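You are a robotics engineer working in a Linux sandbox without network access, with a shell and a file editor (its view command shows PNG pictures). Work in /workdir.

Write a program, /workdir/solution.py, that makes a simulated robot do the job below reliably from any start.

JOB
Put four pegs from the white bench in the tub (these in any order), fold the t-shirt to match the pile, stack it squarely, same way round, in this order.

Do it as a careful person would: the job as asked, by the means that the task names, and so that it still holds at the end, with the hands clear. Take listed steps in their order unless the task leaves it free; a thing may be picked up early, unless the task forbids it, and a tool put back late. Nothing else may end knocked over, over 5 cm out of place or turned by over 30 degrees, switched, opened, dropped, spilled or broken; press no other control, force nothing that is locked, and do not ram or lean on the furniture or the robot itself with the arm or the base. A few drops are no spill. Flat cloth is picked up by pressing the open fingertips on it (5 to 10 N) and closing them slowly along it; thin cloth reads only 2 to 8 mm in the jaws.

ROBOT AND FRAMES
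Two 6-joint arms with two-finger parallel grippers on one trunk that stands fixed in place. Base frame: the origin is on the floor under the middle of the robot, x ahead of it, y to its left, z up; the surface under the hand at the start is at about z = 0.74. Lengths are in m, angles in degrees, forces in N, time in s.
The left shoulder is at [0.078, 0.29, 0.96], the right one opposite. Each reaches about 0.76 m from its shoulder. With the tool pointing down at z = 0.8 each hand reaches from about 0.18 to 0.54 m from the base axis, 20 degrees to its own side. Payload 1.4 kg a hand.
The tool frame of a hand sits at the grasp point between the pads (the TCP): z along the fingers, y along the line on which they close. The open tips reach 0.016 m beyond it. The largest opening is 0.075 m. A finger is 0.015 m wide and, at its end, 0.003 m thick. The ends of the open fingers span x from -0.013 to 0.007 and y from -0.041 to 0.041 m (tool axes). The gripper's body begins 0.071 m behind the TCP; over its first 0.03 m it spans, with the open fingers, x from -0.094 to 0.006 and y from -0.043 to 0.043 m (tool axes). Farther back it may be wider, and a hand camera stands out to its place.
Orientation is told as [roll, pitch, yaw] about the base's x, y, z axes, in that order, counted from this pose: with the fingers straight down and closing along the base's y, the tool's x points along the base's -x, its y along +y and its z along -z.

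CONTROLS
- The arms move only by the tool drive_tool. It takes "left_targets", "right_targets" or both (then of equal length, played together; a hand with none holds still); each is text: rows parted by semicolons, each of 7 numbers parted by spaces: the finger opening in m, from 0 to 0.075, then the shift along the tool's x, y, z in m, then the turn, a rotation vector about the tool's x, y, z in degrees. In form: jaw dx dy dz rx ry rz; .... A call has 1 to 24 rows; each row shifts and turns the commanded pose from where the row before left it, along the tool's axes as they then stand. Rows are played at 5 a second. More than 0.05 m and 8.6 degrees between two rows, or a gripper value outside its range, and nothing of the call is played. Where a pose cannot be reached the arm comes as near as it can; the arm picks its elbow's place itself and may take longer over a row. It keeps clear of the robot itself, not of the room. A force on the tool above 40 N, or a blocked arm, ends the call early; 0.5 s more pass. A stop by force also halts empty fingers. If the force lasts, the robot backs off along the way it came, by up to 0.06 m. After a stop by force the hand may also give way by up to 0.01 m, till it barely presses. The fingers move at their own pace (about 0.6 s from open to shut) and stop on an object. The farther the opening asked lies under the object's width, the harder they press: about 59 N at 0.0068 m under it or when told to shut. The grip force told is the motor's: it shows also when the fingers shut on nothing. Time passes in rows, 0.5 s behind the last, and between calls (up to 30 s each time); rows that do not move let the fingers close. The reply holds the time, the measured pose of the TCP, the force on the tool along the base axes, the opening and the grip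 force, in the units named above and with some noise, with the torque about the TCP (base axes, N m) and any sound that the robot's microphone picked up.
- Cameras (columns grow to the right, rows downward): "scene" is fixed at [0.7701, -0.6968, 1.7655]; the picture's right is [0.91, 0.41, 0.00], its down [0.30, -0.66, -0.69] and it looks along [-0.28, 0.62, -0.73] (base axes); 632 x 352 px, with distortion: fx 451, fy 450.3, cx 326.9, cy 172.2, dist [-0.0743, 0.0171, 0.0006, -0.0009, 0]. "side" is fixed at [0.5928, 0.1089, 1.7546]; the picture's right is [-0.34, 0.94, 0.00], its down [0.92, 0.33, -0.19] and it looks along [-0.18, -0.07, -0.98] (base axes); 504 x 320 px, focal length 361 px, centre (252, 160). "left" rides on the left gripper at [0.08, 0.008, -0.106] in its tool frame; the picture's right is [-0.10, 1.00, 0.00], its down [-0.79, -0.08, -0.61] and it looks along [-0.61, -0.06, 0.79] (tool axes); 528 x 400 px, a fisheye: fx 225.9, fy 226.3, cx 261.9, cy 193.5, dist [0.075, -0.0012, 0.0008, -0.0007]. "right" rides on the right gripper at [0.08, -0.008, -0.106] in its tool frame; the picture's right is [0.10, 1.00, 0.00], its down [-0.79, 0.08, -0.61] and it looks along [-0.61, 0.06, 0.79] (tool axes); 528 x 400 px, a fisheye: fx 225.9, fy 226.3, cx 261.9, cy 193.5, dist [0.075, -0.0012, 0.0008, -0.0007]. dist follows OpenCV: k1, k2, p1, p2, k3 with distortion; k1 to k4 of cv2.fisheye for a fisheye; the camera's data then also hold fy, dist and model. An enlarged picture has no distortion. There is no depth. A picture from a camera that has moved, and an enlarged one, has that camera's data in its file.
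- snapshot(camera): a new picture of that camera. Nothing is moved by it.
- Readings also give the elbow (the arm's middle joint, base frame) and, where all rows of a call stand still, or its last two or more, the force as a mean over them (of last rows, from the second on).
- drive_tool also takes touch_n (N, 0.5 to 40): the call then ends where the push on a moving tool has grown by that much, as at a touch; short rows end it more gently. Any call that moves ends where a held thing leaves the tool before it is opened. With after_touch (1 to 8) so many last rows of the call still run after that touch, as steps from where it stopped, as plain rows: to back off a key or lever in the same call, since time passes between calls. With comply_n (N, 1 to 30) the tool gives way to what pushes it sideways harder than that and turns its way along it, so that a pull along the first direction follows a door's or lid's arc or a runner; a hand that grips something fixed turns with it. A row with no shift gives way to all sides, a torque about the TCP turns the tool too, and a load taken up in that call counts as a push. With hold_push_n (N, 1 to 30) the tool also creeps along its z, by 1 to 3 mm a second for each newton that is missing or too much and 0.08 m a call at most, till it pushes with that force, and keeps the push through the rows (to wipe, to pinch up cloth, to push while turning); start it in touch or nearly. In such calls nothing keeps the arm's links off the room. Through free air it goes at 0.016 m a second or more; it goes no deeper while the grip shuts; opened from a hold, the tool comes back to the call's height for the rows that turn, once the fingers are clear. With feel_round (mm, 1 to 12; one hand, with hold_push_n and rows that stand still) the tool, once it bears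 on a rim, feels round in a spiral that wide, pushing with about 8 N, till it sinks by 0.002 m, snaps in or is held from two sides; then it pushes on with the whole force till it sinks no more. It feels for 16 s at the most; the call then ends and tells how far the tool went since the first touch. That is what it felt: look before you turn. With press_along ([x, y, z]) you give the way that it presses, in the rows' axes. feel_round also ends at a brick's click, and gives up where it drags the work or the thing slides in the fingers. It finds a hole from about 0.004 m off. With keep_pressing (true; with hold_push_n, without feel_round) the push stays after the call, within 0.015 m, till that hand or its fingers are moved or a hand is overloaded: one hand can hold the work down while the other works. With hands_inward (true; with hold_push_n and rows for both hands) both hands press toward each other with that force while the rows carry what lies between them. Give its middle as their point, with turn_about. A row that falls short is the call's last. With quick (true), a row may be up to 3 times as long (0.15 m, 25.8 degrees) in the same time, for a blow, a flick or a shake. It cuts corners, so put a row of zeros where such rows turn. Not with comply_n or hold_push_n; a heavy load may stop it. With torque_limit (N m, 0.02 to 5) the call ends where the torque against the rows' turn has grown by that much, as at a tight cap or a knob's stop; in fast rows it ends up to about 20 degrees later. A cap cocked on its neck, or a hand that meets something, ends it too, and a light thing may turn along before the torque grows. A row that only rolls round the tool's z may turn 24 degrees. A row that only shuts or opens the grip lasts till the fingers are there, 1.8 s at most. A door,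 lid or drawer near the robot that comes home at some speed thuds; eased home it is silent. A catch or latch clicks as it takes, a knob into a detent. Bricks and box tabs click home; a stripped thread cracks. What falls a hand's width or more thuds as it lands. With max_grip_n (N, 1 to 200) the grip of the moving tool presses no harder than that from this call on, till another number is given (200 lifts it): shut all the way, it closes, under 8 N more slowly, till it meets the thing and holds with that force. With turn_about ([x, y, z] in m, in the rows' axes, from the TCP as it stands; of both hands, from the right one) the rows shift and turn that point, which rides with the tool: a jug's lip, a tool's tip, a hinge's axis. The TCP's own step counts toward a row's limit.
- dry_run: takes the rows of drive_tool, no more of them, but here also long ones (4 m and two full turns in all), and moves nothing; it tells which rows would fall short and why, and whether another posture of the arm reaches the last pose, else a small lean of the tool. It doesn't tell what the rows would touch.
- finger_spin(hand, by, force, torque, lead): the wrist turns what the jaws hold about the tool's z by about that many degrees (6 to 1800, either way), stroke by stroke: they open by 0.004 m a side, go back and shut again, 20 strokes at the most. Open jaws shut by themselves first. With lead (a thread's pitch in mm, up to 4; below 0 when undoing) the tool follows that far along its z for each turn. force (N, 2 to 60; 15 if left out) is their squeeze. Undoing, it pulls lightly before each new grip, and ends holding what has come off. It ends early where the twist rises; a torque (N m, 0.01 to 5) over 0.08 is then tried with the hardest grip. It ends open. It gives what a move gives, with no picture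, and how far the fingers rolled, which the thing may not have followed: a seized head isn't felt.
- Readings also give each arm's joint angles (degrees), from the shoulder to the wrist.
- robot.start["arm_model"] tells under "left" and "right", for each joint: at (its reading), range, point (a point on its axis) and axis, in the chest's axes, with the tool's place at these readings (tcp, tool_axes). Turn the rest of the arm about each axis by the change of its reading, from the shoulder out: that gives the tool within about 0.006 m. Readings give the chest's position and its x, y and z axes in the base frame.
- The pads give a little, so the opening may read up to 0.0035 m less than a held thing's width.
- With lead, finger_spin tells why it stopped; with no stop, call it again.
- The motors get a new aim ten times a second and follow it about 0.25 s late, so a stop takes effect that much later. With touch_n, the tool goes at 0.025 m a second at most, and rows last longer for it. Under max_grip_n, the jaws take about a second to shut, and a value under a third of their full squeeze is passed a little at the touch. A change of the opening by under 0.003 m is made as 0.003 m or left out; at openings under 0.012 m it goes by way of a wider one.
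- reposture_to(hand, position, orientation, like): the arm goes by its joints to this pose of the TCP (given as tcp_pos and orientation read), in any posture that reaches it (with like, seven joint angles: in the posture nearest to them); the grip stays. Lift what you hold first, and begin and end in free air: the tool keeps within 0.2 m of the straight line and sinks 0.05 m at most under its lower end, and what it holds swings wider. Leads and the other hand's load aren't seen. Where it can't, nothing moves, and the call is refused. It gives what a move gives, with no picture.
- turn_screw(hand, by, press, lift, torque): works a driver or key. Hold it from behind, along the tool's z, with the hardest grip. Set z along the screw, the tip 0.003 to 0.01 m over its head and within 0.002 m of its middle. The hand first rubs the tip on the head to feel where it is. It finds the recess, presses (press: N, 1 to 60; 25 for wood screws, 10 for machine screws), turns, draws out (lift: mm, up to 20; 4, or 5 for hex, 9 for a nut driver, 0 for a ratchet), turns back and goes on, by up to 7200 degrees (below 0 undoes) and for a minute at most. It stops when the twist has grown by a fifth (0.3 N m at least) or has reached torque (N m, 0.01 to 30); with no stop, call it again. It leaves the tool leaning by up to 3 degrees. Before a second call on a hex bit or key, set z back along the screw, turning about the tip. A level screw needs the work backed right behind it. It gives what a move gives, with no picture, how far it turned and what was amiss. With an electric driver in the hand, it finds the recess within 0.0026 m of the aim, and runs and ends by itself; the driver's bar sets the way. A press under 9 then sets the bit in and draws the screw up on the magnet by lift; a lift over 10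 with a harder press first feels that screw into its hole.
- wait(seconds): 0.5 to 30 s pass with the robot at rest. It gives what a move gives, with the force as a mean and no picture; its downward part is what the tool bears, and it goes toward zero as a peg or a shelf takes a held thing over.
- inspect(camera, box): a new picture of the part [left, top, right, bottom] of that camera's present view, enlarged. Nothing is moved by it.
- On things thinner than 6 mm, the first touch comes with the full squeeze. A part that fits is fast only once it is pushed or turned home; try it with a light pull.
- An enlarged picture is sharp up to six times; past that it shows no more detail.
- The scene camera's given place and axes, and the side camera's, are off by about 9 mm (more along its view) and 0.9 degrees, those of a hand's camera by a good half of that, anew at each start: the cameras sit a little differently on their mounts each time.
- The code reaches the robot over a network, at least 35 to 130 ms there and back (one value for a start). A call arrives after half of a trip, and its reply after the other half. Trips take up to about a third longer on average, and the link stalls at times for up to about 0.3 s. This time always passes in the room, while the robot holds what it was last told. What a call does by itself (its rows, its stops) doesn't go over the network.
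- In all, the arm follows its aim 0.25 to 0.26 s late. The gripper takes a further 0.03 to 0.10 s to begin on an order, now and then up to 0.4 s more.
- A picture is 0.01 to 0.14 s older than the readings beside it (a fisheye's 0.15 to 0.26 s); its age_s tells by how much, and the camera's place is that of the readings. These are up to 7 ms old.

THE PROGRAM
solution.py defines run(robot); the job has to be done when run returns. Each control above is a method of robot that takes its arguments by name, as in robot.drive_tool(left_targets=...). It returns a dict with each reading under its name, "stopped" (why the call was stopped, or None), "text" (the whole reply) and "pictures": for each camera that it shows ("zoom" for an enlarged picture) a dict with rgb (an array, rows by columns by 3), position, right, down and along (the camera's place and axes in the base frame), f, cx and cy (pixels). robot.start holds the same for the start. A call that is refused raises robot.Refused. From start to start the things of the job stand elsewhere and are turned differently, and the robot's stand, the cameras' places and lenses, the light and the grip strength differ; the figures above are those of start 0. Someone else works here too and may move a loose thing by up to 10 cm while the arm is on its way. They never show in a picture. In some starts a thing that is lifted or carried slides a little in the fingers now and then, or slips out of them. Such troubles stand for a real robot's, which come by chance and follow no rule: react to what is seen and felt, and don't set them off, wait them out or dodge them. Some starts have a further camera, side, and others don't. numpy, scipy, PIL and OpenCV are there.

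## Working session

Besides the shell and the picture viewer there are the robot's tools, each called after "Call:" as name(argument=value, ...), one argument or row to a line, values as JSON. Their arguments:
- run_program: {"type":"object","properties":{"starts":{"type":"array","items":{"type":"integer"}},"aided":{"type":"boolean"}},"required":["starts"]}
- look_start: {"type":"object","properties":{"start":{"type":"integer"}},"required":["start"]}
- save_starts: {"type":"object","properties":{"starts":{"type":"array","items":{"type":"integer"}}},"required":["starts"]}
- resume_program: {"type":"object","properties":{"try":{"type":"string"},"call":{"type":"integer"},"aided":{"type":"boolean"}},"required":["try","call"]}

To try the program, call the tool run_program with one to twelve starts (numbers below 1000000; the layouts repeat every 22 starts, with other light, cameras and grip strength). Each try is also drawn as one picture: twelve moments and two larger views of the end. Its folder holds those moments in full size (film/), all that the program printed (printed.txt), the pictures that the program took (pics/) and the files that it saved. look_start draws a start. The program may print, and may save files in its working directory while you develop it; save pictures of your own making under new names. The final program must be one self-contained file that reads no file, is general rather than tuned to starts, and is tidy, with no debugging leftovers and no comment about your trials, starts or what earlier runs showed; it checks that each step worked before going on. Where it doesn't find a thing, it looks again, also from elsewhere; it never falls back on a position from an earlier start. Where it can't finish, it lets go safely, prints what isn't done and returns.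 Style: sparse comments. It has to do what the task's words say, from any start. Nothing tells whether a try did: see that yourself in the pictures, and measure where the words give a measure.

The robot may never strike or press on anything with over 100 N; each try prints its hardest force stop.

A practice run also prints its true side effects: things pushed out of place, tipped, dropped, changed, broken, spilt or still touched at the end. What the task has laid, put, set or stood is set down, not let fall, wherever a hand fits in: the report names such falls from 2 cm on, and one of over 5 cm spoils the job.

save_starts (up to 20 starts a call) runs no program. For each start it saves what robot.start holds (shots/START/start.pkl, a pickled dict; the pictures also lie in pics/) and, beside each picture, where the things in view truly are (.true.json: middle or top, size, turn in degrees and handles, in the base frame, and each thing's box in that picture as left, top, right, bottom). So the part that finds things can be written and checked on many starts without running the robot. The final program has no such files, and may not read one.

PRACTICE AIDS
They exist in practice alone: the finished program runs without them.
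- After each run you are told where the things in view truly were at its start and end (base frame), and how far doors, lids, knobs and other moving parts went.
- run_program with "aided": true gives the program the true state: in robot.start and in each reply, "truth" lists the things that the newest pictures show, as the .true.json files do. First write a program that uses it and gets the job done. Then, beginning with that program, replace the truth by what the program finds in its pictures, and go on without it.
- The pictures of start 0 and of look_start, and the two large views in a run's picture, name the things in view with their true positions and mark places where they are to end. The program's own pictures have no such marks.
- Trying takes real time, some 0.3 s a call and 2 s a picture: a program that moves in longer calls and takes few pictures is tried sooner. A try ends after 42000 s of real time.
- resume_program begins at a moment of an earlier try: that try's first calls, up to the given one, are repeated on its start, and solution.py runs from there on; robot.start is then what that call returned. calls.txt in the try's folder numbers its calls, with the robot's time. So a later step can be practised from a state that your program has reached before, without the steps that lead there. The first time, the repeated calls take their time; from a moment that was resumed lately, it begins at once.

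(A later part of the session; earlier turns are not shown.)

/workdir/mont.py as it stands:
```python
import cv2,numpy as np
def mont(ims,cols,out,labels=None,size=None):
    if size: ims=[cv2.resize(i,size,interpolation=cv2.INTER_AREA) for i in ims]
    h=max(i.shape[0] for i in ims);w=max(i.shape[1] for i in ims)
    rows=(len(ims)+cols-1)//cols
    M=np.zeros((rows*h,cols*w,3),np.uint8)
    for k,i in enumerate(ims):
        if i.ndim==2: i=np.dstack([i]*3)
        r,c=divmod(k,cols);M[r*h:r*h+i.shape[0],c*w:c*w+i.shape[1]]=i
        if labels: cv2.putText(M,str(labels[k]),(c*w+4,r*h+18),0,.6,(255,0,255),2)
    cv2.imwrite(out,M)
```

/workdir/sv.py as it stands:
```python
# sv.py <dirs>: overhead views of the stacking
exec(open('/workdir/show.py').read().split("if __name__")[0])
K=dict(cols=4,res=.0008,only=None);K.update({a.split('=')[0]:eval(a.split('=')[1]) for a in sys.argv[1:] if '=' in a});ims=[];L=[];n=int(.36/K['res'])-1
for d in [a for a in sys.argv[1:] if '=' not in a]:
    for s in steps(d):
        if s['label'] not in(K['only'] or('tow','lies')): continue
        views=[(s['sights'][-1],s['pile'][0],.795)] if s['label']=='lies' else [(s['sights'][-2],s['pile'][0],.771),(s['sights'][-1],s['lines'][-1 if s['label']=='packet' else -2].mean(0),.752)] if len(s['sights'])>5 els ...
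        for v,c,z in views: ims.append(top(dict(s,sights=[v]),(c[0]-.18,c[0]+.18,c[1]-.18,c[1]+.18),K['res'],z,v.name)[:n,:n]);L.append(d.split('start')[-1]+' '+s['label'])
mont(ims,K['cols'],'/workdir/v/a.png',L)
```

View /workdir/v/a.png

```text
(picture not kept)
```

```bash
cd /workdir; ls runs/026_start110 runs/026_start110/film; sed -n 218,228p runs/026_start110/calls.txt | cut -c1-200; ls sim; cat sim/lab.py; cat sim/eg.py | head -60
```

```text
runs/026_start110:
calls.txt
film
film.png
log.txt
pics
printed.txt
rec.pkl
solution.py
state.pkl
steps.pkl

runs/026_start110/film:
00_0s.png
01_30s.png
02_70s.png
03_100s.png
04_138s.png
05_202s.png
06_238s.png
07_314s.png
08_339s.png
09_375s.png
10_437s.png
11_460s.png
218 351.4 s snapshot
219 351.5 s snapshot
220 351.6 s snapshot
221 351.7 s snapshot
222 357.8 s drive_tool
223 366.2 s drive_tool
224 374.6 s drive_tool
225 374.7 s snapshot
226 374.8 s snapshot
227 374.9 s snapshot
228 375.1 s snapshot
bot.py
ca.py
cb.py
cloth.py
eg.py
gen.py
go.py
heaps.npy
jit.py
lab.py
pk.py
pol.py
t1.py
t2.py
t3.py
t4.py
t5.py
t6.py
t7.py
tf.py
ts.py
tw.py
u1.py
world.py
from pol import *
from multiprocessing import Pool
cv2.setNumThreads(0)
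def fly(r,course,speed,axes=None):
    for k,pair in enumerate(course):
        A=[r.cmd[h][1] for h in HANDS] if axes is None else axes[k]
        now=np.array([tip_of(r.cmd[h]) for h in HANDS]);r.move({h:(pair[i]-A[i][:,2]*TIP,A[i]) for i,h in enumerate(HANDS)},max(norm(pair-now).max()/speed,.1))
def take(r,pts,out,jaw=.042):
    pinch(r,{h:(pts[i]+.004*way(out[i]),wrap(out[i]-90-swivel(pts),180)+swivel(pts)) for i,h in enumerate(HANDS)},.008) if 0 else None
    tw=wrap(np.array(out)-90-swivel(pts),180);g=lambda z,j:{h:(at(pts[i]+j/2*way(out[i]),z),facing(tw[i]+swivel(pts)),j) for i,h in enumerate(HANDS)}
    r.move(g(.85,jaw),.3);r.move({},.5);r.move(g(.75,jaw),.3);r.move({},.5);r.move(g(.755,0),.8);return tw
def hang(r,pts,tw,heights,span,lane=.03,x=.42):
    go(r,at(pts,.84),.4,tw);go(r,abreast((pts.mean(0)+[x,lane])/2,1.04,span,swivel(pts)/2),.6,tw);go(r,abreast([x,lane],heights,span),.6,tw);r.move({},.8)
def pic(r,res=.004,tilt=0): return r.c.picture(res,(.17,.85,-.36,.38),tilt)
def sheet(f,jobs,cols=10):
    R=Pool(2).map(f,jobs,1);F=sum(R,[]);mont([x[0] for x in F],cols,'/workdir/v/a.png',[x[1] for x in F])
# end game lab: eg.py "[V,...]" [film]; starts from a cached packet beside the turned pile
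from world import *
from multiprocessing import Pool
SRC=open('/workdir/solution.py').read()
def side(b,res=.002):
    c=b.c;X=c.X[:,:3].astype(float);Z,I,A=c.draw(np.c_[(.3-X[:,1])/res,(.93-X[:,2]-.25*(X[:,0]-.3))/res],X[:,0]-.25*X[:,2]+1,np.c_[c.U,.45+.55*abs(c.normals()@[-.5,.35,.79]),X[:,2]],c.T,300,100)
    im=np.where((I>=0)[...,None],c.colour(Z,I,A,3),215).astype(np.uint8)[...,::-1].copy();y=b.pile.origin[1]
    cv2.rectangle(im,(int((.3-y-.122)/res),int((.93-.781)/res)),(int((.3-y+.122)/res),95),(0,0,255))
    t=c.picture(res,(.25,.57,-.3,.3));cv2.polylines(t,[np.int32(([.57,.3]-b.pile.world(np.array([[1,1],[1,-1],[-1,-1],[-1,1]])*[.122,.1075]))[:,::-1]/res)],True,(0,0,255));return np.vstack([t,im])
def one(a):
    k,VV=a;VV=dict(VV);kw=VV.pop('kw',{});d=f'/workdir/tmp/w/e{k}';os.makedirs(d,exist_ok=True);os.chdir(d);os.system('rm -f log.txt steps.pkl')
    b=world(4,VV.get('seed',1),pegs=False,flat=(.47,.03,-90,1),**kw);G={'BOT':b};exec(compile(SRC,'/workdir/solution.py','exec'),G);G['V'].update(VV,lax=1)
    r=G['Spy'](b);y=G['Body'](r);B=G['Bench'](y);S=G['Shirt'](B);K=G['Stack'](B);G['_S']['eyes']=B.eyes;G['held']=G['draw']=lambda *a:0;F=[]
    b.snap=lambda:F.append((side(b),''));f='/workdir/tmp/pk_%s_%s.npy'%(VV.get('seed',1),''.join(map(str,kw.values())))
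    B.survey();B.find_edge()
    if VV.get('fresh') or not os.path.exists(f):
        while S.stage!='packet':
            b.every=VV.get('film') if S.stage==VV.get('fresh') else None
            S.work();B.survey()
        np.save(f,b.c.X[:,:3])
    else: b.c.place(np.load(f));B.survey()
    b.every=None;F.append((side(b),str(k)));P=lambda:G['squared'](G['Shape'](B.grid,B.shirt),90);p=P();K.home=B.pile
    b.pile=Frame(p.frame.world([-p.half[0]-G['PILE_GAP']-.118,0]),p.frame.yaw);b.setboxes();B.pile=G['Frame'](b.pile.origin,b.pile.yaw);B.survey()
    b.every=VV.get('film') if not VV.get('fresh') else None;K.slide_packet(P());b.every=None;B.survey();F.append((side(b),'laid'));o=f'{k} {VV} {p.half.round(3)} {b.score()}'
    for n in range(VV.get('back',0)):
        b.every=VV.get('film2');K.take_back();B.survey();F.append((side(b),'back'));o+='\n   '+str(b.score())
    print(o,flush=True);return F
if __name__=='__main__':
    cv2.setNumThreads(0);F=sum(Pool(2).map(one,list(enumerate(eval(sys.argv[1]))),1),[]);mont([f[0] for f in F],6,'/workdir/v/a.png',[f[1] for f in F])
```

```bash
cd /workdir; cat sim/cloth.py; sed -n 1,140p sim/bot.py
```

```text
import numpy as np, cv2
from scipy.spatial import Delaunay
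from scipy.sparse.csgraph import dijkstra
from scipy.sparse import coo_matrix
from jit import Mod
SRC='''
def vt():
    p=P[i0];a=P[i1];ab=P[i2]-a;ac=P[i3]-a;ap=p-a
    d1=dot(ab,ap);d2=dot(ac,ap);bb=dot(ab,ab);bc=dot(ab,ac);cc=dot(ac,ac)
    den=1.0/max(bb*cc-bc*bc,1e-14);s=(cc*d1-bc*d2)*den;t=(bb*d2-bc*d1)*den
    if s<0.0 or t<0.0 or s+t>1.0:
        s1=min(max(d1/bb,0.0),1.0);t2=min(max(d2/cc,0.0),1.0);ee_=bb+cc-bc-bc;g=d2-d1-bc+bb;t3=min(max(g/ee_,0.0),1.0)
        f1=s1*(s1*bb-d1-d1);f2=t2*(t2*cc-d2-d2);f3=bb-d1-d1+t3*(t3*ee_-g-g)
        if f1<=f2 and f1<=f3: s=s1;t=0.0
        elif f2<=f3: s=0.0;t=t2
        else: s=1.0-t3;t=t3
    d=ap-ab*s-ac*t;w0=1.0;w1=s+t-1.0;w2=-s;w3=-t;inner=1
def ee():
    a=P[i0];ab=P[i1]-a;p=P[i2];ac=P[i3]-p;ap=a-p
    bb=dot(ab,ab);cc=dot(ac,ac);bc=dot(ab,ac);d1=dot(ab,ap);d2=dot(ac,ap)
    s=min(max((bc*d2-d1*cc)/max(bb*cc-bc*bc,1e-13),0.0),1.0);t=min(max((bc*s+d2)/cc,0.0),1.0);s=min(max((bc*t-d1)/bb,0.0),1.0)
    d=ap+ab*s-ac*t;w0=1.0-s;w1=s;w2=t-1.0;w3=-t;inner=0
    if min(min(s,t),1.0-max(s,t))>0.04: inner=1
def add():
    if dot(d,d)<REACH2 and nc<MAXC:
        C[nc,0]=i0;C[nc,1]=i1;C[nc,2]=i2;C[nc,3]=i3;NEXT[nc]=0;nc+=1
def broad():
    nc=0
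    for i in range(N):
        k=0;q=P[i];B0[i]=q
        for j in range(N):
            r=P[j]-q
            if not anyless(NEARV,abs(r)):
                if dot(r,r)<NEAR2 and k<400: NB[i,k]=j;k+=1
        NN[i]=k
    for i in range(NT):
        LO[i]=min(P[T[i,0]],min(P[T[i,1]],P[T[i,2]]))-REACH;HI[i]=max(P[T[i,0]],max(P[T[i,1]],P[T[i,2]]))+REACH
    for i0 in range(N):
        q=P[i0]
        for k in range(NN[i0]):
            j=NB[i0,k]
            for m in range(TS[j],TS[j+1]):
                if anyless(q,LO[m])|anyless(HI[m],q): continue
                i1=T[m,0];i2=T[m,1];i3=T[m,2]
                if i0!=i1 and i0!=i2 and i0!=i3: vt();add()
    nvt=nc
    for i in range(NE):
        LO[i]=min(P[E[i,0]],P[E[i,1]]);HI[i]=max(P[E[i,0]],P[E[i,1]])+REACH
    for i in range(NE):
        i0=E[i,0];i1=E[i,1];lo=LO[i];hi=HI[i]
        for k in range(NN[i0]):
            j=NB[i0,k]
            if j<=i0 or j==i1: continue
            for m in range(ES[j],ES[j+1]):
                if anyless(hi,LO[m])|anyless(HI[m],lo): continue
                i2=j;i3=E[m,1]
                if i3!=i1: ee();add()
def narrow():
    na=0
    for c in range(nc):
        if NEXT[c]>tick: continue
        i0=C[c,0];i1=C[c,1];i2=C[c,2];i3=C[c,3]
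        if c<nvt: vt()
        else: ee()
        l=sqrt(dot(d,d))+1e-9;r=V[i0]*w0+V[i1]*w1+V[i2]*w2+V[i3]*w3;sp=sqrt(dot(r,r))*h
        if l>TH+0.0007+sp*2.0:
            NEXT[c]=tick+int((l-TH)/(sp+0.00025));continue
        if inner==0:
            NEXT[c]=tick+min(int(0.002/(sp+0.0002)),8);continue
        w=w0*w0*W[i0]+w1*w1*W[i1]+w2*w2*W[i2]+w3*w3*W[i3]
        if w<0.25: continue
        A[na]=c;AN[na]=d/l;AW[na]=w0*EX+w1*EY+w2*EZ+w3*EW;AI[na]=1.0/w;AT[na]=min(l+0.0002,TH);na+=1
def contacts():
    for k in range(na):
        c=A[k];i0=C[c,0];i1=C[c,1];i2=C[c,2];i3=C[c,3];w=AW[k];w0=w.x;w1=w.y;w2=w.z;w3=w.w;n=AN[k]
        d=X[i0]*w0+X[i1]*w1+X[i2]*w2+X[i3]*w3;pen=AT[k]-dot(d,n)
        if pen<=0.0: continue
        r=d-(P[i0]*w0+P[i1]*w1+P[i2]*w2+P[i3]*w3);r=r-n*dot(r,n)
        q=(n*pen-r*min(mu*pen/sqrt(dot(r,r)+1e-20),1.0))*AI[k]
        X[i0]+=q*w0*W[i0];X[i1]+=q*w1*W[i1];X[i2]+=q*w2*W[i2];X[i3]+=q*w3*W[i3]
def push():
    r=x-P[i];r=r-n*dot(r,n);x=x+n*pen-r*min(fr*pen/sqrt(dot(r,r)+1e-20),1.0)
def world():
    for i in range(N):
        if W[i]==0.0: continue
        x=X[i]
        for j in range(ncap):
            a=CAP[j,0];r=x-a
            if anyless(CAPV,abs(r)): continue
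            ab=CAP[j,1];s=min(max(dot(r,ab)/dot(ab,ab),0.0),1.0);r=r-ab*s;l=sqrt(dot(r,r))+1e-9;pen=CAP[j,2].x+CAP[j,2].y*s-l
            if pen>0.0: x=x+r*(min(pen,0.0006)/l)
        for j in range(nbox):
            r=x-BOX[j,0];hi=BOX[j,3]
            if r.z>hi.z: continue
            q=dot(r,BOX[j,1])*EX+dot(r,BOX[j,2])*EY+r*EZ;g=hi-abs(q)
            if anyless(g,ZERO): continue
            fr=BOX[j,4]
            if g.z<=min(g.x,g.y): pen=g.z;n=EZ*(q.z/abs(q.z))
            elif g.x<g.y: pen=g.x;n=BOX[j,1]*(q.x/abs(q.x));fr=0.1
            else: pen=g.y;n=BOX[j,2]*(q.y/abs(q.y));fr=0.1
            push();TOUCH[j]+=1
        X[i]=x
def edges():
    for k in range(NE):
        i0=EO[k,0];i1=EO[k,1];d=X[i1]-X[i0];l=sqrt(dot(d,d))+1e-9;g=l-EL[k];w0=W[i0];w1=W[i1]
        d=d*(max(g,g*soft)/(l*(w0+w1+alpha)));X[i0]+=d*w0;X[i1]-=d*w1
def pins():
    for k in range(npin):
        i0=PV[k,0];i1=PV[k,1];i2=PV[k,2];w=PB[k];w0=w.x;w1=w.y;w2=w.z
        q=(PC[k]-X[i0]*w0-X[i1]*w1-X[i2]*w2)/dot(w,w);X[i0]+=q*w0;X[i1]+=q*w1;X[i2]+=q*w2
def step():
    for it in range(nstep):
        for k in range(npin): PC[k]+=(PG[k]-PC[k])/float(nstep-it)
        far=0.0
        for i in range(N):
            x=X[i];P[i]=x;r=x-B0[i];far=max(far,dot(r,r))
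            if W[i]==0.0: X[i]=x+(G[i]-x)/float(nstep-it)
            else:
                v=V[i];n=NRM[i];s=dot(v,n);v=(v-n*(s*abs(s)*drag*h)-EZ*9.81*h)*(1.0-damp*h);X[i]=x+v*h*min(2.0/sqrt(dot(v,v)+1e-9),1.0)
        if (tick&1)==0:
            if tick>=fresh+60 or (far>MOVE2 and tick>=fresh+10): broad();fresh=tick
            narrow()
        for k in range(NH):
            i0=H[k,0];i1=H[k,1];i2=H[k,2];i3=H[k,3];w=HK[k];w0=w.x;w1=w.y;w2=w.z;w3=w.w;x=X[i0]
            q=((X[i1]-x)*w1+(X[i2]-x)*w2+(X[i3]-x)*w3)*bend+(V[i0]*w0+V[i1]*w1+V[i2]*w2+V[i3]*w3)*visc
            X[i0]-=q*w0*W[i0];X[i1]-=q*w1*W[i1];X[i2]-=q*w2*W[i2];X[i3]-=q*w3*W[i3]
        pins();edges();pins();edges();pins();world();contacts();world();contacts();world()
        for i in range(N): V[i]=(X[i]-P[i])/h
        tick+=1
def raster():
    for m in range(nrt):
        i0=RT[m,0];i1=RT[m,1];i2=RT[m,2];a=RP[i0];ab=RP[i1]-a;ac=RP[i2]-a;lo=min(a,min(RP[i1],RP[i2]));hi=max(a,max(RP[i1],RP[i2]))
        den=ab.x*ac.y-ab.y*ac.x
        if lo.x<-5000.0 or abs(den)<1e-6: continue
        for j in range(max(int(lo.y)+1,0),min(int(hi.y)+1,rh)):
            for i in range(max(int(lo.x)+1,0),min(int(hi.x)+1,rw)):
                d1=float(i)-a.x;d2=float(j)-a.y;s=(d1*ac.y-d2*ac.x)/den;t=(d2*ab.x-d1*ab.y)/den
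                if min(min(s,t),1.0-s-t)<-0.0001: continue
                l=a.z+ab.z*s+ac.z*t;k=j*rw+i
                if l<ZB[k]: ZB[k]=l;ID[k]=m;AB[k]=RA[i0]*(1.0-s-t)+RA[i1]*s+RA[i2]*t
'''
def mesh(sp=.025):
    half=[(0,.46,0),(.177,.46,1),(.175,.197,1),(.211,.208,0),(.269,.116,1),(.151,.041,1),(.055,0,0),(.03,.016,0),(0,.02,0)]
    B=[]
    for k,(a,b) in enumerate(zip(half,half[1:])):
        n=max(1,round(np.hypot(a[0]-b[0],a[1]-b[1])/sp))
        for i in range(n): B.append((a[0]+(b[0]-a[0])*i/n,a[1]+(b[1]-a[1])*i/n,a[2] or(i==0 and k>0 and half[k-1][2])))
    B=np.array(B+[half[-1]]+[(-u,d,s) for u,d,s in B[:0:-1]],float);poly=B[:,:2].astype(np.float32)
    I=[((i+j%2/2)*sp,.46-j*sp*.866) for j in range(30) for i in range(-15,15)];I=[p for p in I if cv2.pointPolygonTest(poly,p,True)>.48*sp]
    U=np.vstack([B[:,:2],I]);T=Delaunay(U).simplices;cr=lambda a,b:a[...,0]*b[...,1]-a[...,1]*b[...,0]
    T=np.array([t for t in T if cv2.pointPolygonTest(poly,tuple(U[t].mean(0)),True)>.0012])
    seam=np.r_[B[:,2]>0,np.zeros(len(I),bool)];twin=np.arange(len(U));twin[~seam]=len(U)+np.arange((~seam).sum())
    face=np.r_[np.where(seam,0,1),-np.ones((~seam).sum())];TB=twin[T][:,::-1];TB=TB[(TB>=len(U)).any(1)]
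    return np.vstack([U,U[~seam]]),np.vstack([T,TB]),face,np.r_[np.ones(len(T),bool),np.zeros(len(TB),bool)]
class Cloth:
    def __init__(s,c=.015,mu=.7,soft=.01,sp=.025,drag=1.5,damp=5.,alpha=.2):
        s.U,T,s.face,front=mesh(sp);U=s.U;N=s.N=len(U)
        T=np.array([np.roll(t,-t.argmin()) for t in T]);o=np.argsort(T[:,0],kind='stable');T=s.T=T[o];s.front=front[o]
        ed={}
        for t,f in zip(T,s.front):
            for k in range(3): ed.setdefault(tuple(sorted((t[k],t[k-1]))),[]).append((t[k-2],f))
        E=s.E=np.array(sorted(ed));H=[];K=[]
        area=lambda a,b,c:abs(np.linalg.det([U[b]-U[a],U[c]-U[a]]))/2
        cot=lambda a,b,c:(U[b]-U[a])@(U[c]-U[a])/(2*area(a,b,c))
        for(a,b),o in ed.items():
            for f in(0,1):
                w=[v for v,g in o if g==f]
                if len(w)==2:
                    p,q=w;k=np.array([cot(b,a,p)+cot(b,a,q),cot(a,b,p)+cot(a,b,q),-cot(a,b,p)-cot(b,a,p),-cot(a,b,q)-cot(b,a,q)])
                    H.append((a,b,p,q));K.append(k/np.sqrt(area(a,b,p)+area(a,b,q)))
        m=s.m=Mod();f,i=np.float32,np.int32;MC=200000;A=m.array
        for k in('X','P','V','G','B0','NRM'): setattr(s,k,A(k,N,f,1))
        s.W=A('W',N,f);s.W[:]=1;A('T',T.shape,i)[:]=T;A('E',E.shape,i)[:]=E;A('NB',(N,400),i);A('NN',N,i)
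        rng=np.random.default_rng(0);EO=E[rng.permutation(len(E))];A('EO',E.shape,i)[:]=EO;A('EL',len(E),f)[:]=np.linalg.norm(U[EO[:,0]]-U[EO[:,1]],axis=1)
        A('TS',N+1,i)[:]=np.searchsorted(T[:,0],np.arange(N+1));A('ES',N+1,i)[:]=np.searchsorted(E[:,0],np.arange(N+1))
        o=rng.permutation(len(H));A('H',(len(H),4),i)[:]=np.array(H)[o];A('HK',len(H),f,1)[:]=np.array(K)[o];A('LO',len(E),f,1);A('HI',len(E),f,1)
        A('C',(MC,4),i);A('NEXT',MC,i);A('A',MC,i);A('AN',MC,f,1);A('AW',MC,f,1);A('AI',MC,f);A('AT',MC,f)
        s.PV=A('PV',(64,3),i);s.PB=A('PB',64,f,1);s.PC=A('PC',64,f,1);s.PG=A('PG',64,f,1)
        s.CAP=A('CAP',(16,3),f,1);s.BOX=A('BOX',(8,5),f,1);s.TOUCH=A('TOUCH',8,i)
        s.RT=A('RT',(20000,3),i);s.RP=A('RP',20000,f,1);s.RA=A('RA',20000,f,1);s.ZB=A('ZB',700000,f);s.ID=A('ID',700000,i);s.AB=A('AB',700000,f,1)
        s.h=h=.001;av=sum(area(*t) for t in T)/N
        m.set(npin=0,i0=0,i1=0,i2=0,i3=0,nc=0,tick=0,fresh=-99,nstep=1,ncap=0,nbox=0,h=h,mu=float(mu),soft=float(soft),alpha=float(alpha),drag=float(drag),damp=float(damp),x=0.,fr=0.,nrt=0,rh=0,rw=0,bend=c**3*9.81/av*h*h,visc=2e-9)
        R=.009
        m.compile(SRC,N=N,NT=len(T),NE=len(E),NH=len(H),MAXC=MC,TH=.0025,REACH=R,REACH2=R*R,MOVE2=.004**2,NEARV=.056,NEAR2=.056**2,CAPV=.13,ZERO=0.,
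                  EX=(1.,0.,0.,0.),EY=(0.,1.,0.,0.),EZ=(0.,0.,1.,0.),EW=(0.,0.,0.,1.))
        D=np.linalg.norm(U[:,None]-U,axis=2);s.geo=dijkstra(np.where((D<.06)&(s.face[:,None]*s.face>=0),D,0))
    def boxes(s,L):
        for k,(c,yaw,half,mu) in enumerate(L):
            a=np.radians(yaw);s.BOX[k,:4,:3]=[c,[np.cos(a),np.sin(a),0],[-np.sin(a),np.cos(a),0],np.array(half)+.0012];s.BOX[k,4]=mu
        s.m.set(nbox=len(L))
    def place(s,X): s.X[:,:3]=X;s.V[:]=0;s.W[:]=1;s.m.set(fresh=-99,tick=0)
    def flat(s,xy,yaw,up=1,z=.746):
        a=np.radians(yaw);ax=np.array([np.cos(a),np.sin(a)]);side=np.array([ax[1],-ax[0]])*up
        s.place(np.c_[np.array(xy)+s.U[:,:1]*side+(.23-s.U[:,1:])*ax,z+.002*s.face*up])
    def normals(s):
        X=s.X[:,:3];n=np.cross(X[s.T[:,1]]-X[s.T[:,0]],X[s.T[:,2]]-X[s.T[:,0]])*np.where(s.front,1,-1)[:,None]
        N=np.stack([np.bincount(s.T.ravel(),np.repeat(n[:,k],3),s.N) for k in range(3)],1);return N/(np.linalg.norm(N,axis=1,keepdims=True)+1e-12)
    def run(s,n):
        s.NRM[:,:3]=s.normals();s.m.set(nstep=n);s.m.step()
    def draw(s,pix,depth,attr,T,w,h):
        n=len(pix);s.RP[:n,:2]=pix;s.RP[:n,2]=depth;s.RA[:n]=attr;s.RT[:len(T)]=T;s.ZB[:w*h]=99;s.ID[:w*h]=-1;s.m.set(nrt=len(T),rw=int(w),rh=int(h));s.m.raster()
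        return s.ZB[:w*h].reshape(h,w),s.ID[:w*h].reshape(h,w),s.AB[:w*h].reshape(h,w,4)
    def picture(s,res=.003,box=(.15,.85,-.75,.4),tilt=0):
        X=s.X[:,:3].astype(float);a=np.radians(tilt);xm=(box[0]+box[1])/2;x=xm+(X[:,0]-xm)*np.cos(a)+(X[:,2]-.74-.2*np.sin(a))*np.sin(a);dep=2-X[:,2]*np.cos(a)+X[:,0]*np.sin(a)
        Z,I,A=s.draw(np.c_[(box[3]-X[:,1])/res,(box[1]-x)/res],dep,np.c_[s.U,.45+.55*abs(s.normals()@[-.3,.35,.89]),X[:,2]],s.T,int((box[3]-box[2])/res),int((box[1]-box[0])/res))
        return np.where((I>=0)[...,None],s.colour(Z,I,A,.008/res),215).astype(np.uint8)[...,::-1].copy()
    def colour(s,Z,I,A,blur):
        tex=cv2.remap(TEX,(A[...,0]+.3)*1000,A[...,1]*1000+np.where(s.front[np.minimum(I,len(s.T)-1)],0,500).astype(np.float32),cv2.INTER_LINEAR)
        m=(I>=0).astype(np.float32);B=cv2.GaussianBlur(Z*m,(0,0),blur)/(cv2.GaussianBlur(m,(0,0),blur)+1e-6)
        return tex*(A[...,2]*np.clip(1-(Z-B)*70,.45,1))[...,None]
TEX=np.zeros((1000,600,3),np.uint8);TEX[:]=(48,120,118)
def fish(im,cx,cy,k=1.):
    for dx,dy,col in((8,-38,(215,215,200)),(-8,0,(205,170,60)),(6,37,(215,215,200))):
        x,y=cx+dx*k,cy+dy*k;cv2.ellipse(im,(int(x-11*k),int(y)),(int(57*k),int(17*k)),0,0,360,col,-1)
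        cv2.fillPoly(im,[(np.array([[38,0],[68,-17],[60,0],[68,17]])*k+[x,y]).astype(np.int32)],col)
fish(TEX,300,152);cv2.ellipse(TEX,(300,0),(62,55),0,0,180,(30,85,85),3)
# stand-in robot: kinematic arms, local cloth, simple cameras
import sys,pickle,json,glob,os
sys.path[:0]=['/workdir','/workdir/sim']
for _f in('a_kin','b_cam'): exec(compile(open(f'/workdir/src/{_f}.py').read(),f'/workdir/src/{_f}.py','exec'))
from cloth import Cloth,fish
from mont import mont
PILETEX=np.zeros((250,220,3),np.uint8);PILETEX[:]=(48,120,118);fish(PILETEX,110,165,1.);cv2.ellipse(PILETEX,(110,0),(62,55),0,0,180,(30,85,85),3)
class Rig:
    """cloth + two floating grippers"""
    def __init__(s,near=.27,pile=((.48,-.58),0),seed=0,left=.55,byaw=0,fr=.5,**kw):
        s.fr=fr;s.c=Cloth(**kw);s.rng=np.random.default_rng(seed);s.near=near;s.pile=Frame(*pile);s.t=0;s.awake=1.;s.film=[];s.every=None;s.depth=None;s.tub=None;s.pegs=[];s.got={}
        s.bench=Frame(Frame((0,0),byaw).world([near+.42,left-.72]),byaw);s.setboxes()
        s.cmd={h:[np.array([.3,SIGN[h]*.3,1.3]),DOWNWARD.copy(),OPEN] for h in HANDS};s.p={h:list(v) for h,v in s.cmd.items()};s.f={h:s.cmd[h][0].copy() for h in HANDS}
        s.pin={h:[] for h in HANDS};s.closing={h:False for h in HANDS};s.ten=np.zeros(3);s.geo=9;s.press={h:0 for h in HANDS}
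    def setboxes(s): s.c.boxes([(at(s.bench.origin,.64),s.bench.yaw,[.42,.72,.1],s.fr),(at(s.pile.origin,.72),s.pile.yaw,[.122,.1075,.061],.6),([0,0,.87],0,[.125,.38,.03],.3)]+([(at(s.tub.origin,.72),s.tub.yaw,[.065,.055,.07],.3)] if s.tub else []))
    def layers(s,xy):
        X=s.c.X[:,:3].astype(float);T=s.c.T;a=X[T[:,0],:2];u=X[T[:,1],:2]-a;v=X[T[:,2],:2]-a;d=xy-a;den=u[:,0]*v[:,1]-u[:,1]*v[:,0]+1e-15
        p=(d[:,0]*v[:,1]-d[:,1]*v[:,0])/den;q=(u[:,0]*d[:,1]-u[:,1]*d[:,0])/den;B=np.c_[1-p-q,p,q]
        return sorted([(B[t]@X[T[t],2],t,B[t],(u[t],v[t],den[t])) for t in np.where(B.min(1)>=0)[0]],key=lambda l:-l[0])
    def floor(s,xy): return .781 if (abs(s.pile.local(xy))<[.1,.088]).all() else .74
    def grab(s,h):
        pos,ax,jaw=s.p[h];F=s.hf(h);z=(pos+ax[:,2]*TIP)[2]
        for f in s.pegs+[s.tub]:
            if f and((z<.756 and(abs(f.local(F.origin))<[.035,.015]).all()) if f is not s.tub else(z<.785 and abs((abs(f.local(F.origin))-[.065,.055]).max())<.018)):
                s.got[h]=(f,F.local(f.origin),f.yaw-F.yaw,.0027 if f is s.tub else .014);return
        tips=[pos+ax[:,2]*TIP+ax[:,1]*k*jaw/2 for k in(-1,0,1)]
        L=[[l for l in s.layers(t[:2]) if l[0]>t[2]-.012] for t in tips];n=[len(l) for l in L]
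        if max(n)==0: return
        if min(n[0],n[2])==0 and max(n[0],n[2])>0: k=0 if n[0] else 2;take=s.depth or 8
        else: k=1 if n[1] else 0;take=s.depth or s.rng.choice([2,2,3,4])
        for i,(z,t,b,(u,v,den)) in enumerate(L[k][:take]):
            d=ax[:2,0]*.006;p=(d[0]*v[1]-d[1]*v[0])/den;q=(u[0]*d[1]-u[1]*d[0])/den;db=np.array([-p-q,p,q])
            for e in((-1,1) if abs(db).max()<.45 else(0,)):
                w=b+e*db;x=w@s.c.X[s.c.T[t],:3];o=ax.T@(x-pos)-[0,(k-1)*jaw/2,0]
                s.pin[h].append(dict(v=s.c.T[t],w=w,o=o,k=k-1,i=i,end=np.array([e*.006,0,TIP-.002])+[0,(k-1)*-.003*i,-.003*(min(take,n[k])-1-i)*(k==1)]))
        if all(s.pin.values()):
            s.geo=min(max(norm(a['w']@s.c.U[a['v']]-b['w']@s.c.U[b['v']]),a['w']@s.c.geo[np.ix_(a['v'],b['v'])]@b['w']-.005) for a in s.pin['left'] for b in s.pin['right'])
    def hf(s,h): p,a,_=s.p[h];return Frame(p+a[:,2]*TIP,heading(a[:,1]))
    def rigid(s):
        for h,(f,xy,yaw,w) in list(s.got.items()):
            R=[(g,f.local(g.origin),g.yaw-f.yaw) for g in s.pegs if f is s.tub and norm(g.origin-f.origin)<.055];F=s.hf(h);f.__init__(F.world(xy),F.yaw+yaw)
            for g,o,y in R: g.__init__(f.world(o),f.yaw+y)
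            if s.cmd[h][2]>w+.004 and s.cmd[h][2]>s.p[h][2]: del s.got[h];s.setboxes()
        was=Frame(s.pile.origin,s.pile.yaw);lt=s.__dict__.setdefault('lt',{});C=[]
        for h in HANDS:
          for e in(-1,1):
            p,a,j=s.p[h];t=p+a[:,2]*TIP+a[:,1]*e*j/2;d=t[:2]-lt.get((h,e),t)[:2];lt[h,e]=t;L=s.pile.local(t);g=np.array([.125,.112])-abs(L)
            if s.pin[h] or t[2]>.795: continue
            for f in s.pegs:
                if h not in s.got and j<.008 and t[2]<.755 and(abs(f.local(t))<[.039,.01]).all(): f.origin=f.origin+d/2
            if g.min()>.02 and s.press[h]>2: s.pile.origin=s.pile.origin+d/2
            elif t[2]<.775 and -.005<g.min()<.02: C.append((t[:2],was.local(t[:2]-d)))
        for t,l in C*6:
            L=s.pile.local(t);g=np.array([.125,.112])-abs(L);k=g.argmin()
            if g[k]<=0: continue
            n=-np.eye(2)[k]*np.sign(L[k]);u=np.eye(2)[1-k];r=np.array([-L[1],L[0]])/.14;f=n*g[k]+u*np.clip((L-l)@u,-.8*g[k],.8*g[k]);f=f/(1+(unit(f)@r)**2)
            s.pile=Frame(s.pile.world(f),s.pile.yaw+np.degrees(f@r/.14))
        if norm(was.origin-s.pile.origin)>0:
            s.setboxes()
            if(abs(was.local(s.c.X[:,:2]))<.14).all(1).mean()>.8: s.c.X[:,:2]=s.pile.world(was.local(s.c.X[:,:2]))
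    def held(s,h): return np.mean([p['w']@s.c.U[p['v']] for p in s.pin[h][:2]],0) if s.pin[h] else None
    def tick(s):
        c=s.c;s.t+=.025;pos={}
        for h in HANDS:
            s.f[h]=s.f[h]+(s.cmd[h][0]-s.f[h])*.2;pos[h]=s.f[h].copy();ax=s.p[h][1]=s.p[h][1]@turn(turn_of(s.p[h][1].T@s.cmd[h][1])*.2)
            low=pos[h]+ax[:,2]*TIP;pen=s.floor(low)+.002-(low[2]-abs(ax[2,1])*s.p[h][2]/2-abs(ax[2,0])*.008);s.press[h]=max(pen,0)*500;pos[h][2]+=max(pen,0)
        d=pos['left']-pos['right'];T=max(norm(d)-s.geo,0)/(2/500+1/600) if all(s.pin.values()) else 0;s.ten=unit(d)*T
        for h in HANDS:
            s.p[h][0]=pos[h]-SIGN[h]*s.ten/500;j=s.p[h][2];g=s.cmd[h][2]
            if g<j-.002 and not s.closing[h] and not s.pin[h]: s.closing[h]=True;s.grab(h)
            if g>=j-1e-4: s.closing[h]=False
            if g>j+.002 and j>.012 and s.pin[h]: s.pin[h]=[];s.awake=1.5
            s.p[h][2]=j+np.clip(g-j,-.0015 if s.pin[h] else -.003,.003)
        n=0;s.rigid()
        for h in HANDS:
            p,ax,j=s.p[h]
            for q in s.pin[h]:
                q['o']+=np.clip(q['end']-q['o'],-.0006,.0006);c.PV[n]=q['v'];c.PB[n,:3]=q['w'];c.PC[n]=q['w']@c.X[q['v']];c.PG[n,:3]=p+ax@(q['o']+[0,q['k']*j/2,0]);n+=1
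        k=0
        for h in HANDS:
            p,ax,j=s.p[h]
            for a,b,r0,r1 in([[-.012,j/2,-.025],[-.04,j/2,-.07],.008,.03],[[-.012,-j/2,-.025],[-.04,-j/2,-.07],.008,.03],[[-.044,0,-.1],[-.044,0,-.17],.045,.04],[[.087,0,-.116],[0,0,-.118],.018,.01]):
                if norm(c.X[:,:3]-p-ax@a).min()<.09: c.CAP[k,:,:3]=[p+ax@a,ax@(np.array(b)-a),[r0,r1-r0,0]];k+=1
        if n: s.awake=1.5
        if s.awake>0: s.awake-=.025;c.m.set(npin=n,ncap=k);c.run(25)
        if s.every and int(s.t/s.every)!=int((s.t-.025)/s.every) and s.awake>0: s.snap()
    def snap(s,label=None,tilt=0,res=.004):
        box=(.13,.87,-.78,.42);im=s.c.picture(res,box,tilt);P=lambda p:(int((box[3]-p[1])/res),int((box[1]-p[0])/res))
        if not tilt:
            for f,hx,hy in[(s.pile,.122,.1075),(s.bench,.42,.72)]+([(s.tub,.065,.055)] if s.tub else []):
                cv2.polylines(im,[np.array([P(f.world([a*hx,b*hy])) for a,b in((1,1),(1,-1),(-1,-1),(-1,1))])],True,(60,60,200))
            for h in HANDS:
                if s.p[h][0][2]<1.0 or s.pin[h]: cv2.circle(im,P(s.p[h][0]),3,(255,0,0) if h=='left' else(0,0,255),-1)
        s.film.append((im,label or '%.0f'%s.t))
    def show(s,out='/workdir/v/a.png',cols=6): mont([f[0] for f in s.film],cols,out,[f[1] for f in s.film])
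    def move(s,goals,secs):
        a={h:list(s.cmd[h]) for h in goals};n=max(1,round(secs/.025));r={h:turn_of(a[h][1].T@g[1]) for h,g in goals.items()}
        for i in range(1,n+1):
            for h,g in goals.items(): s.cmd[h]=[a[h][0]+(g[0]-a[h][0])*i/n,a[h][1]@turn(r[h]*i/n),g[2] if len(g)>2 else a[h][2]]
            s.tick()
    def point(s,u,d):
        c=s.c;D=norm(c.U-[u,d]);k=np.argsort(D)[:6];A=np.c_[c.U[k]-[u,d],np.ones(6)];return np.linalg.lstsq(A,c.X[k,:3].astype(float),rcond=None)[0][2]
    def score(s,frame=None):
        L=(frame or s.pile).local(s.c.X[:,:2]);lo,hi=L.min(0),L.max(0);neck=s.point(0,.03);top=s.layers(s.point(0,.07)[:2])
        m=np.zeros((400,400),np.uint8)
        for t in s.c.T: cv2.fillConvexPoly(m,(L[t]*500+200).round().astype(np.int32),1)
        (cx,cy),(a,b),ang=cv2.minAreaRect(L.astype(np.float32));sw=abs(wrap(ang,180))>45
        return dict(edges=(np.r_[hi,-lo]-[.122,.1075]*2).round(3).tolist(),size=np.round([b,a] if sw else[a,b],3).tolist(),yaw=round(wrap(ang,90)),fill=round(float(m.sum()*4e-6/((a+.002)*(b+.002))),2),neck=(frame or s.pile).local(neck).round(3).tolist(),
                    up=bool(top and s.c.front[top[0][1]] and s.c.U[s.c.T[top[0][1]],1].mean()<.12),z=np.percentile(s.c.X[:,2],[0,100]).round(3).tolist())
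class Bot(Rig):
    class Refused(Exception): pass
    def __init__(s,sid,err=.003,noside=False,**kw):
        Rig.__init__(s,**kw);S=pickle.load(open(f'/workdir/shots/{sid}/start.pkl','rb'));s.S=S;s.issues=[]
        s.arm={h:Arm(h,S['arm_model'][h],np.array(S['chest position'])) for h in HANDS};s.cam={k:dict(v) for k,v in S['pictures'].items() if not(noside and k=='side')};s.mount={}
        for h in HANDS:
            p,a=s.arm[h].tcp0,s.arm[h].axes0;s.cmd[h]=[p,a,OPEN];s.p[h]=[p,a,OPEN];s.f[h]=p;v=View(s.cam[h],h);s.mount[h]=(a.T@(v.pos-p),a.T@v.axes)
        s.raw={h:s.cmd[h][:2] for h in HANDS};s.off={k:s.rng.normal(0,err,3) for k in s.cam};s.start=dict(S,pictures=s.cam)
    def reply(s,text='',stopped=None,pictures={}):
        o={'time_s':s.t,'text':text,'stopped':stopped,'pictures':pictures,'chest position':s.S['chest position']}
        for h in HANDS:
            p,a,j=s.p[h];q=s.arm[h].solve(p,a)[0];n=len({x['i'] for x in s.pin[h]})
            o.update({h+'_tcp_pos':p.tolist(),h+'_orientation':Rotation.from_matrix(a@DOWNWARD).as_euler('xyz',degrees=True).tolist(),h+'_gripper_width':max(j,.0021*n,s.got[h][3] if h in s.got else 0),h+'_grasp_force':59*(j<.002),
                      h+'_contact_force':(-SIGN[h]*s.ten+UP*s.press[h]+s.rng.normal(0,1,3)).tolist(),h+'_joint angles':np.insert(q,2,0).tolist()})
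        return o
    def drive_tool(s,quick=False,**k):
        R={h:np.array([[float(x) for x in r.split()] for r in k[h+'_targets'].split(';')]) for h in HANDS if h+'_targets' in k};n=len(next(iter(R.values())));assert n<=24;text=''
        for i in range(n):
            G={}
            for h,r in R.items():
                r=r[i];m=3 if quick else 1
                if norm(r[1:4])>.05*m or norm(r[4:])>8.6*m: raise s.Refused(f'row too long {h} {i} {r}')
                p,a=s.raw[h];p,a=s.raw[h]=p+a@r[1:4],a@turn(r[4:]);G[h]=(*s.relax(h,p,a),r[0])
            Q={h:s.arm[h].solve(*G.get(h,s.cmd[h])[:2]) for h in HANDS};B=[s.arm[h].balls(Q[h][0],s.p[h][2]) for h in HANDS]
            bad=[h+' limit '+str(Q[h][0].round()) for h in R if Q[h][1].min()<-.5]
            d=(norm(B[0][:,None,:3]-B[1][:,:3])-B[0][:,None,3]-B[1][:,3]).min()
            if d<-.008: bad.append('meet %.3f'%d)
            for h,b in zip(HANDS,B):
                e=(norm(np.maximum(abs(b[3:,:3]-[0,0,.87])-[.125,.38,.027],0))-b[3:,3]).min()
                if e<-.003: s.issues.append(f'{s.t:.0f} {h} platform {e:.3f}')
                if (b[:-4,2]-b[:-4,3]).min()<.738: s.issues.append(f'{s.t:.0f} {h} bench')
```

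```bash
cd /workdir; export OPENBLAS_NUM_THREADS=1; python3 sv.py runs/026_* cols=5 "only=('lies',)" res=.001
```

```text
(no output)
```

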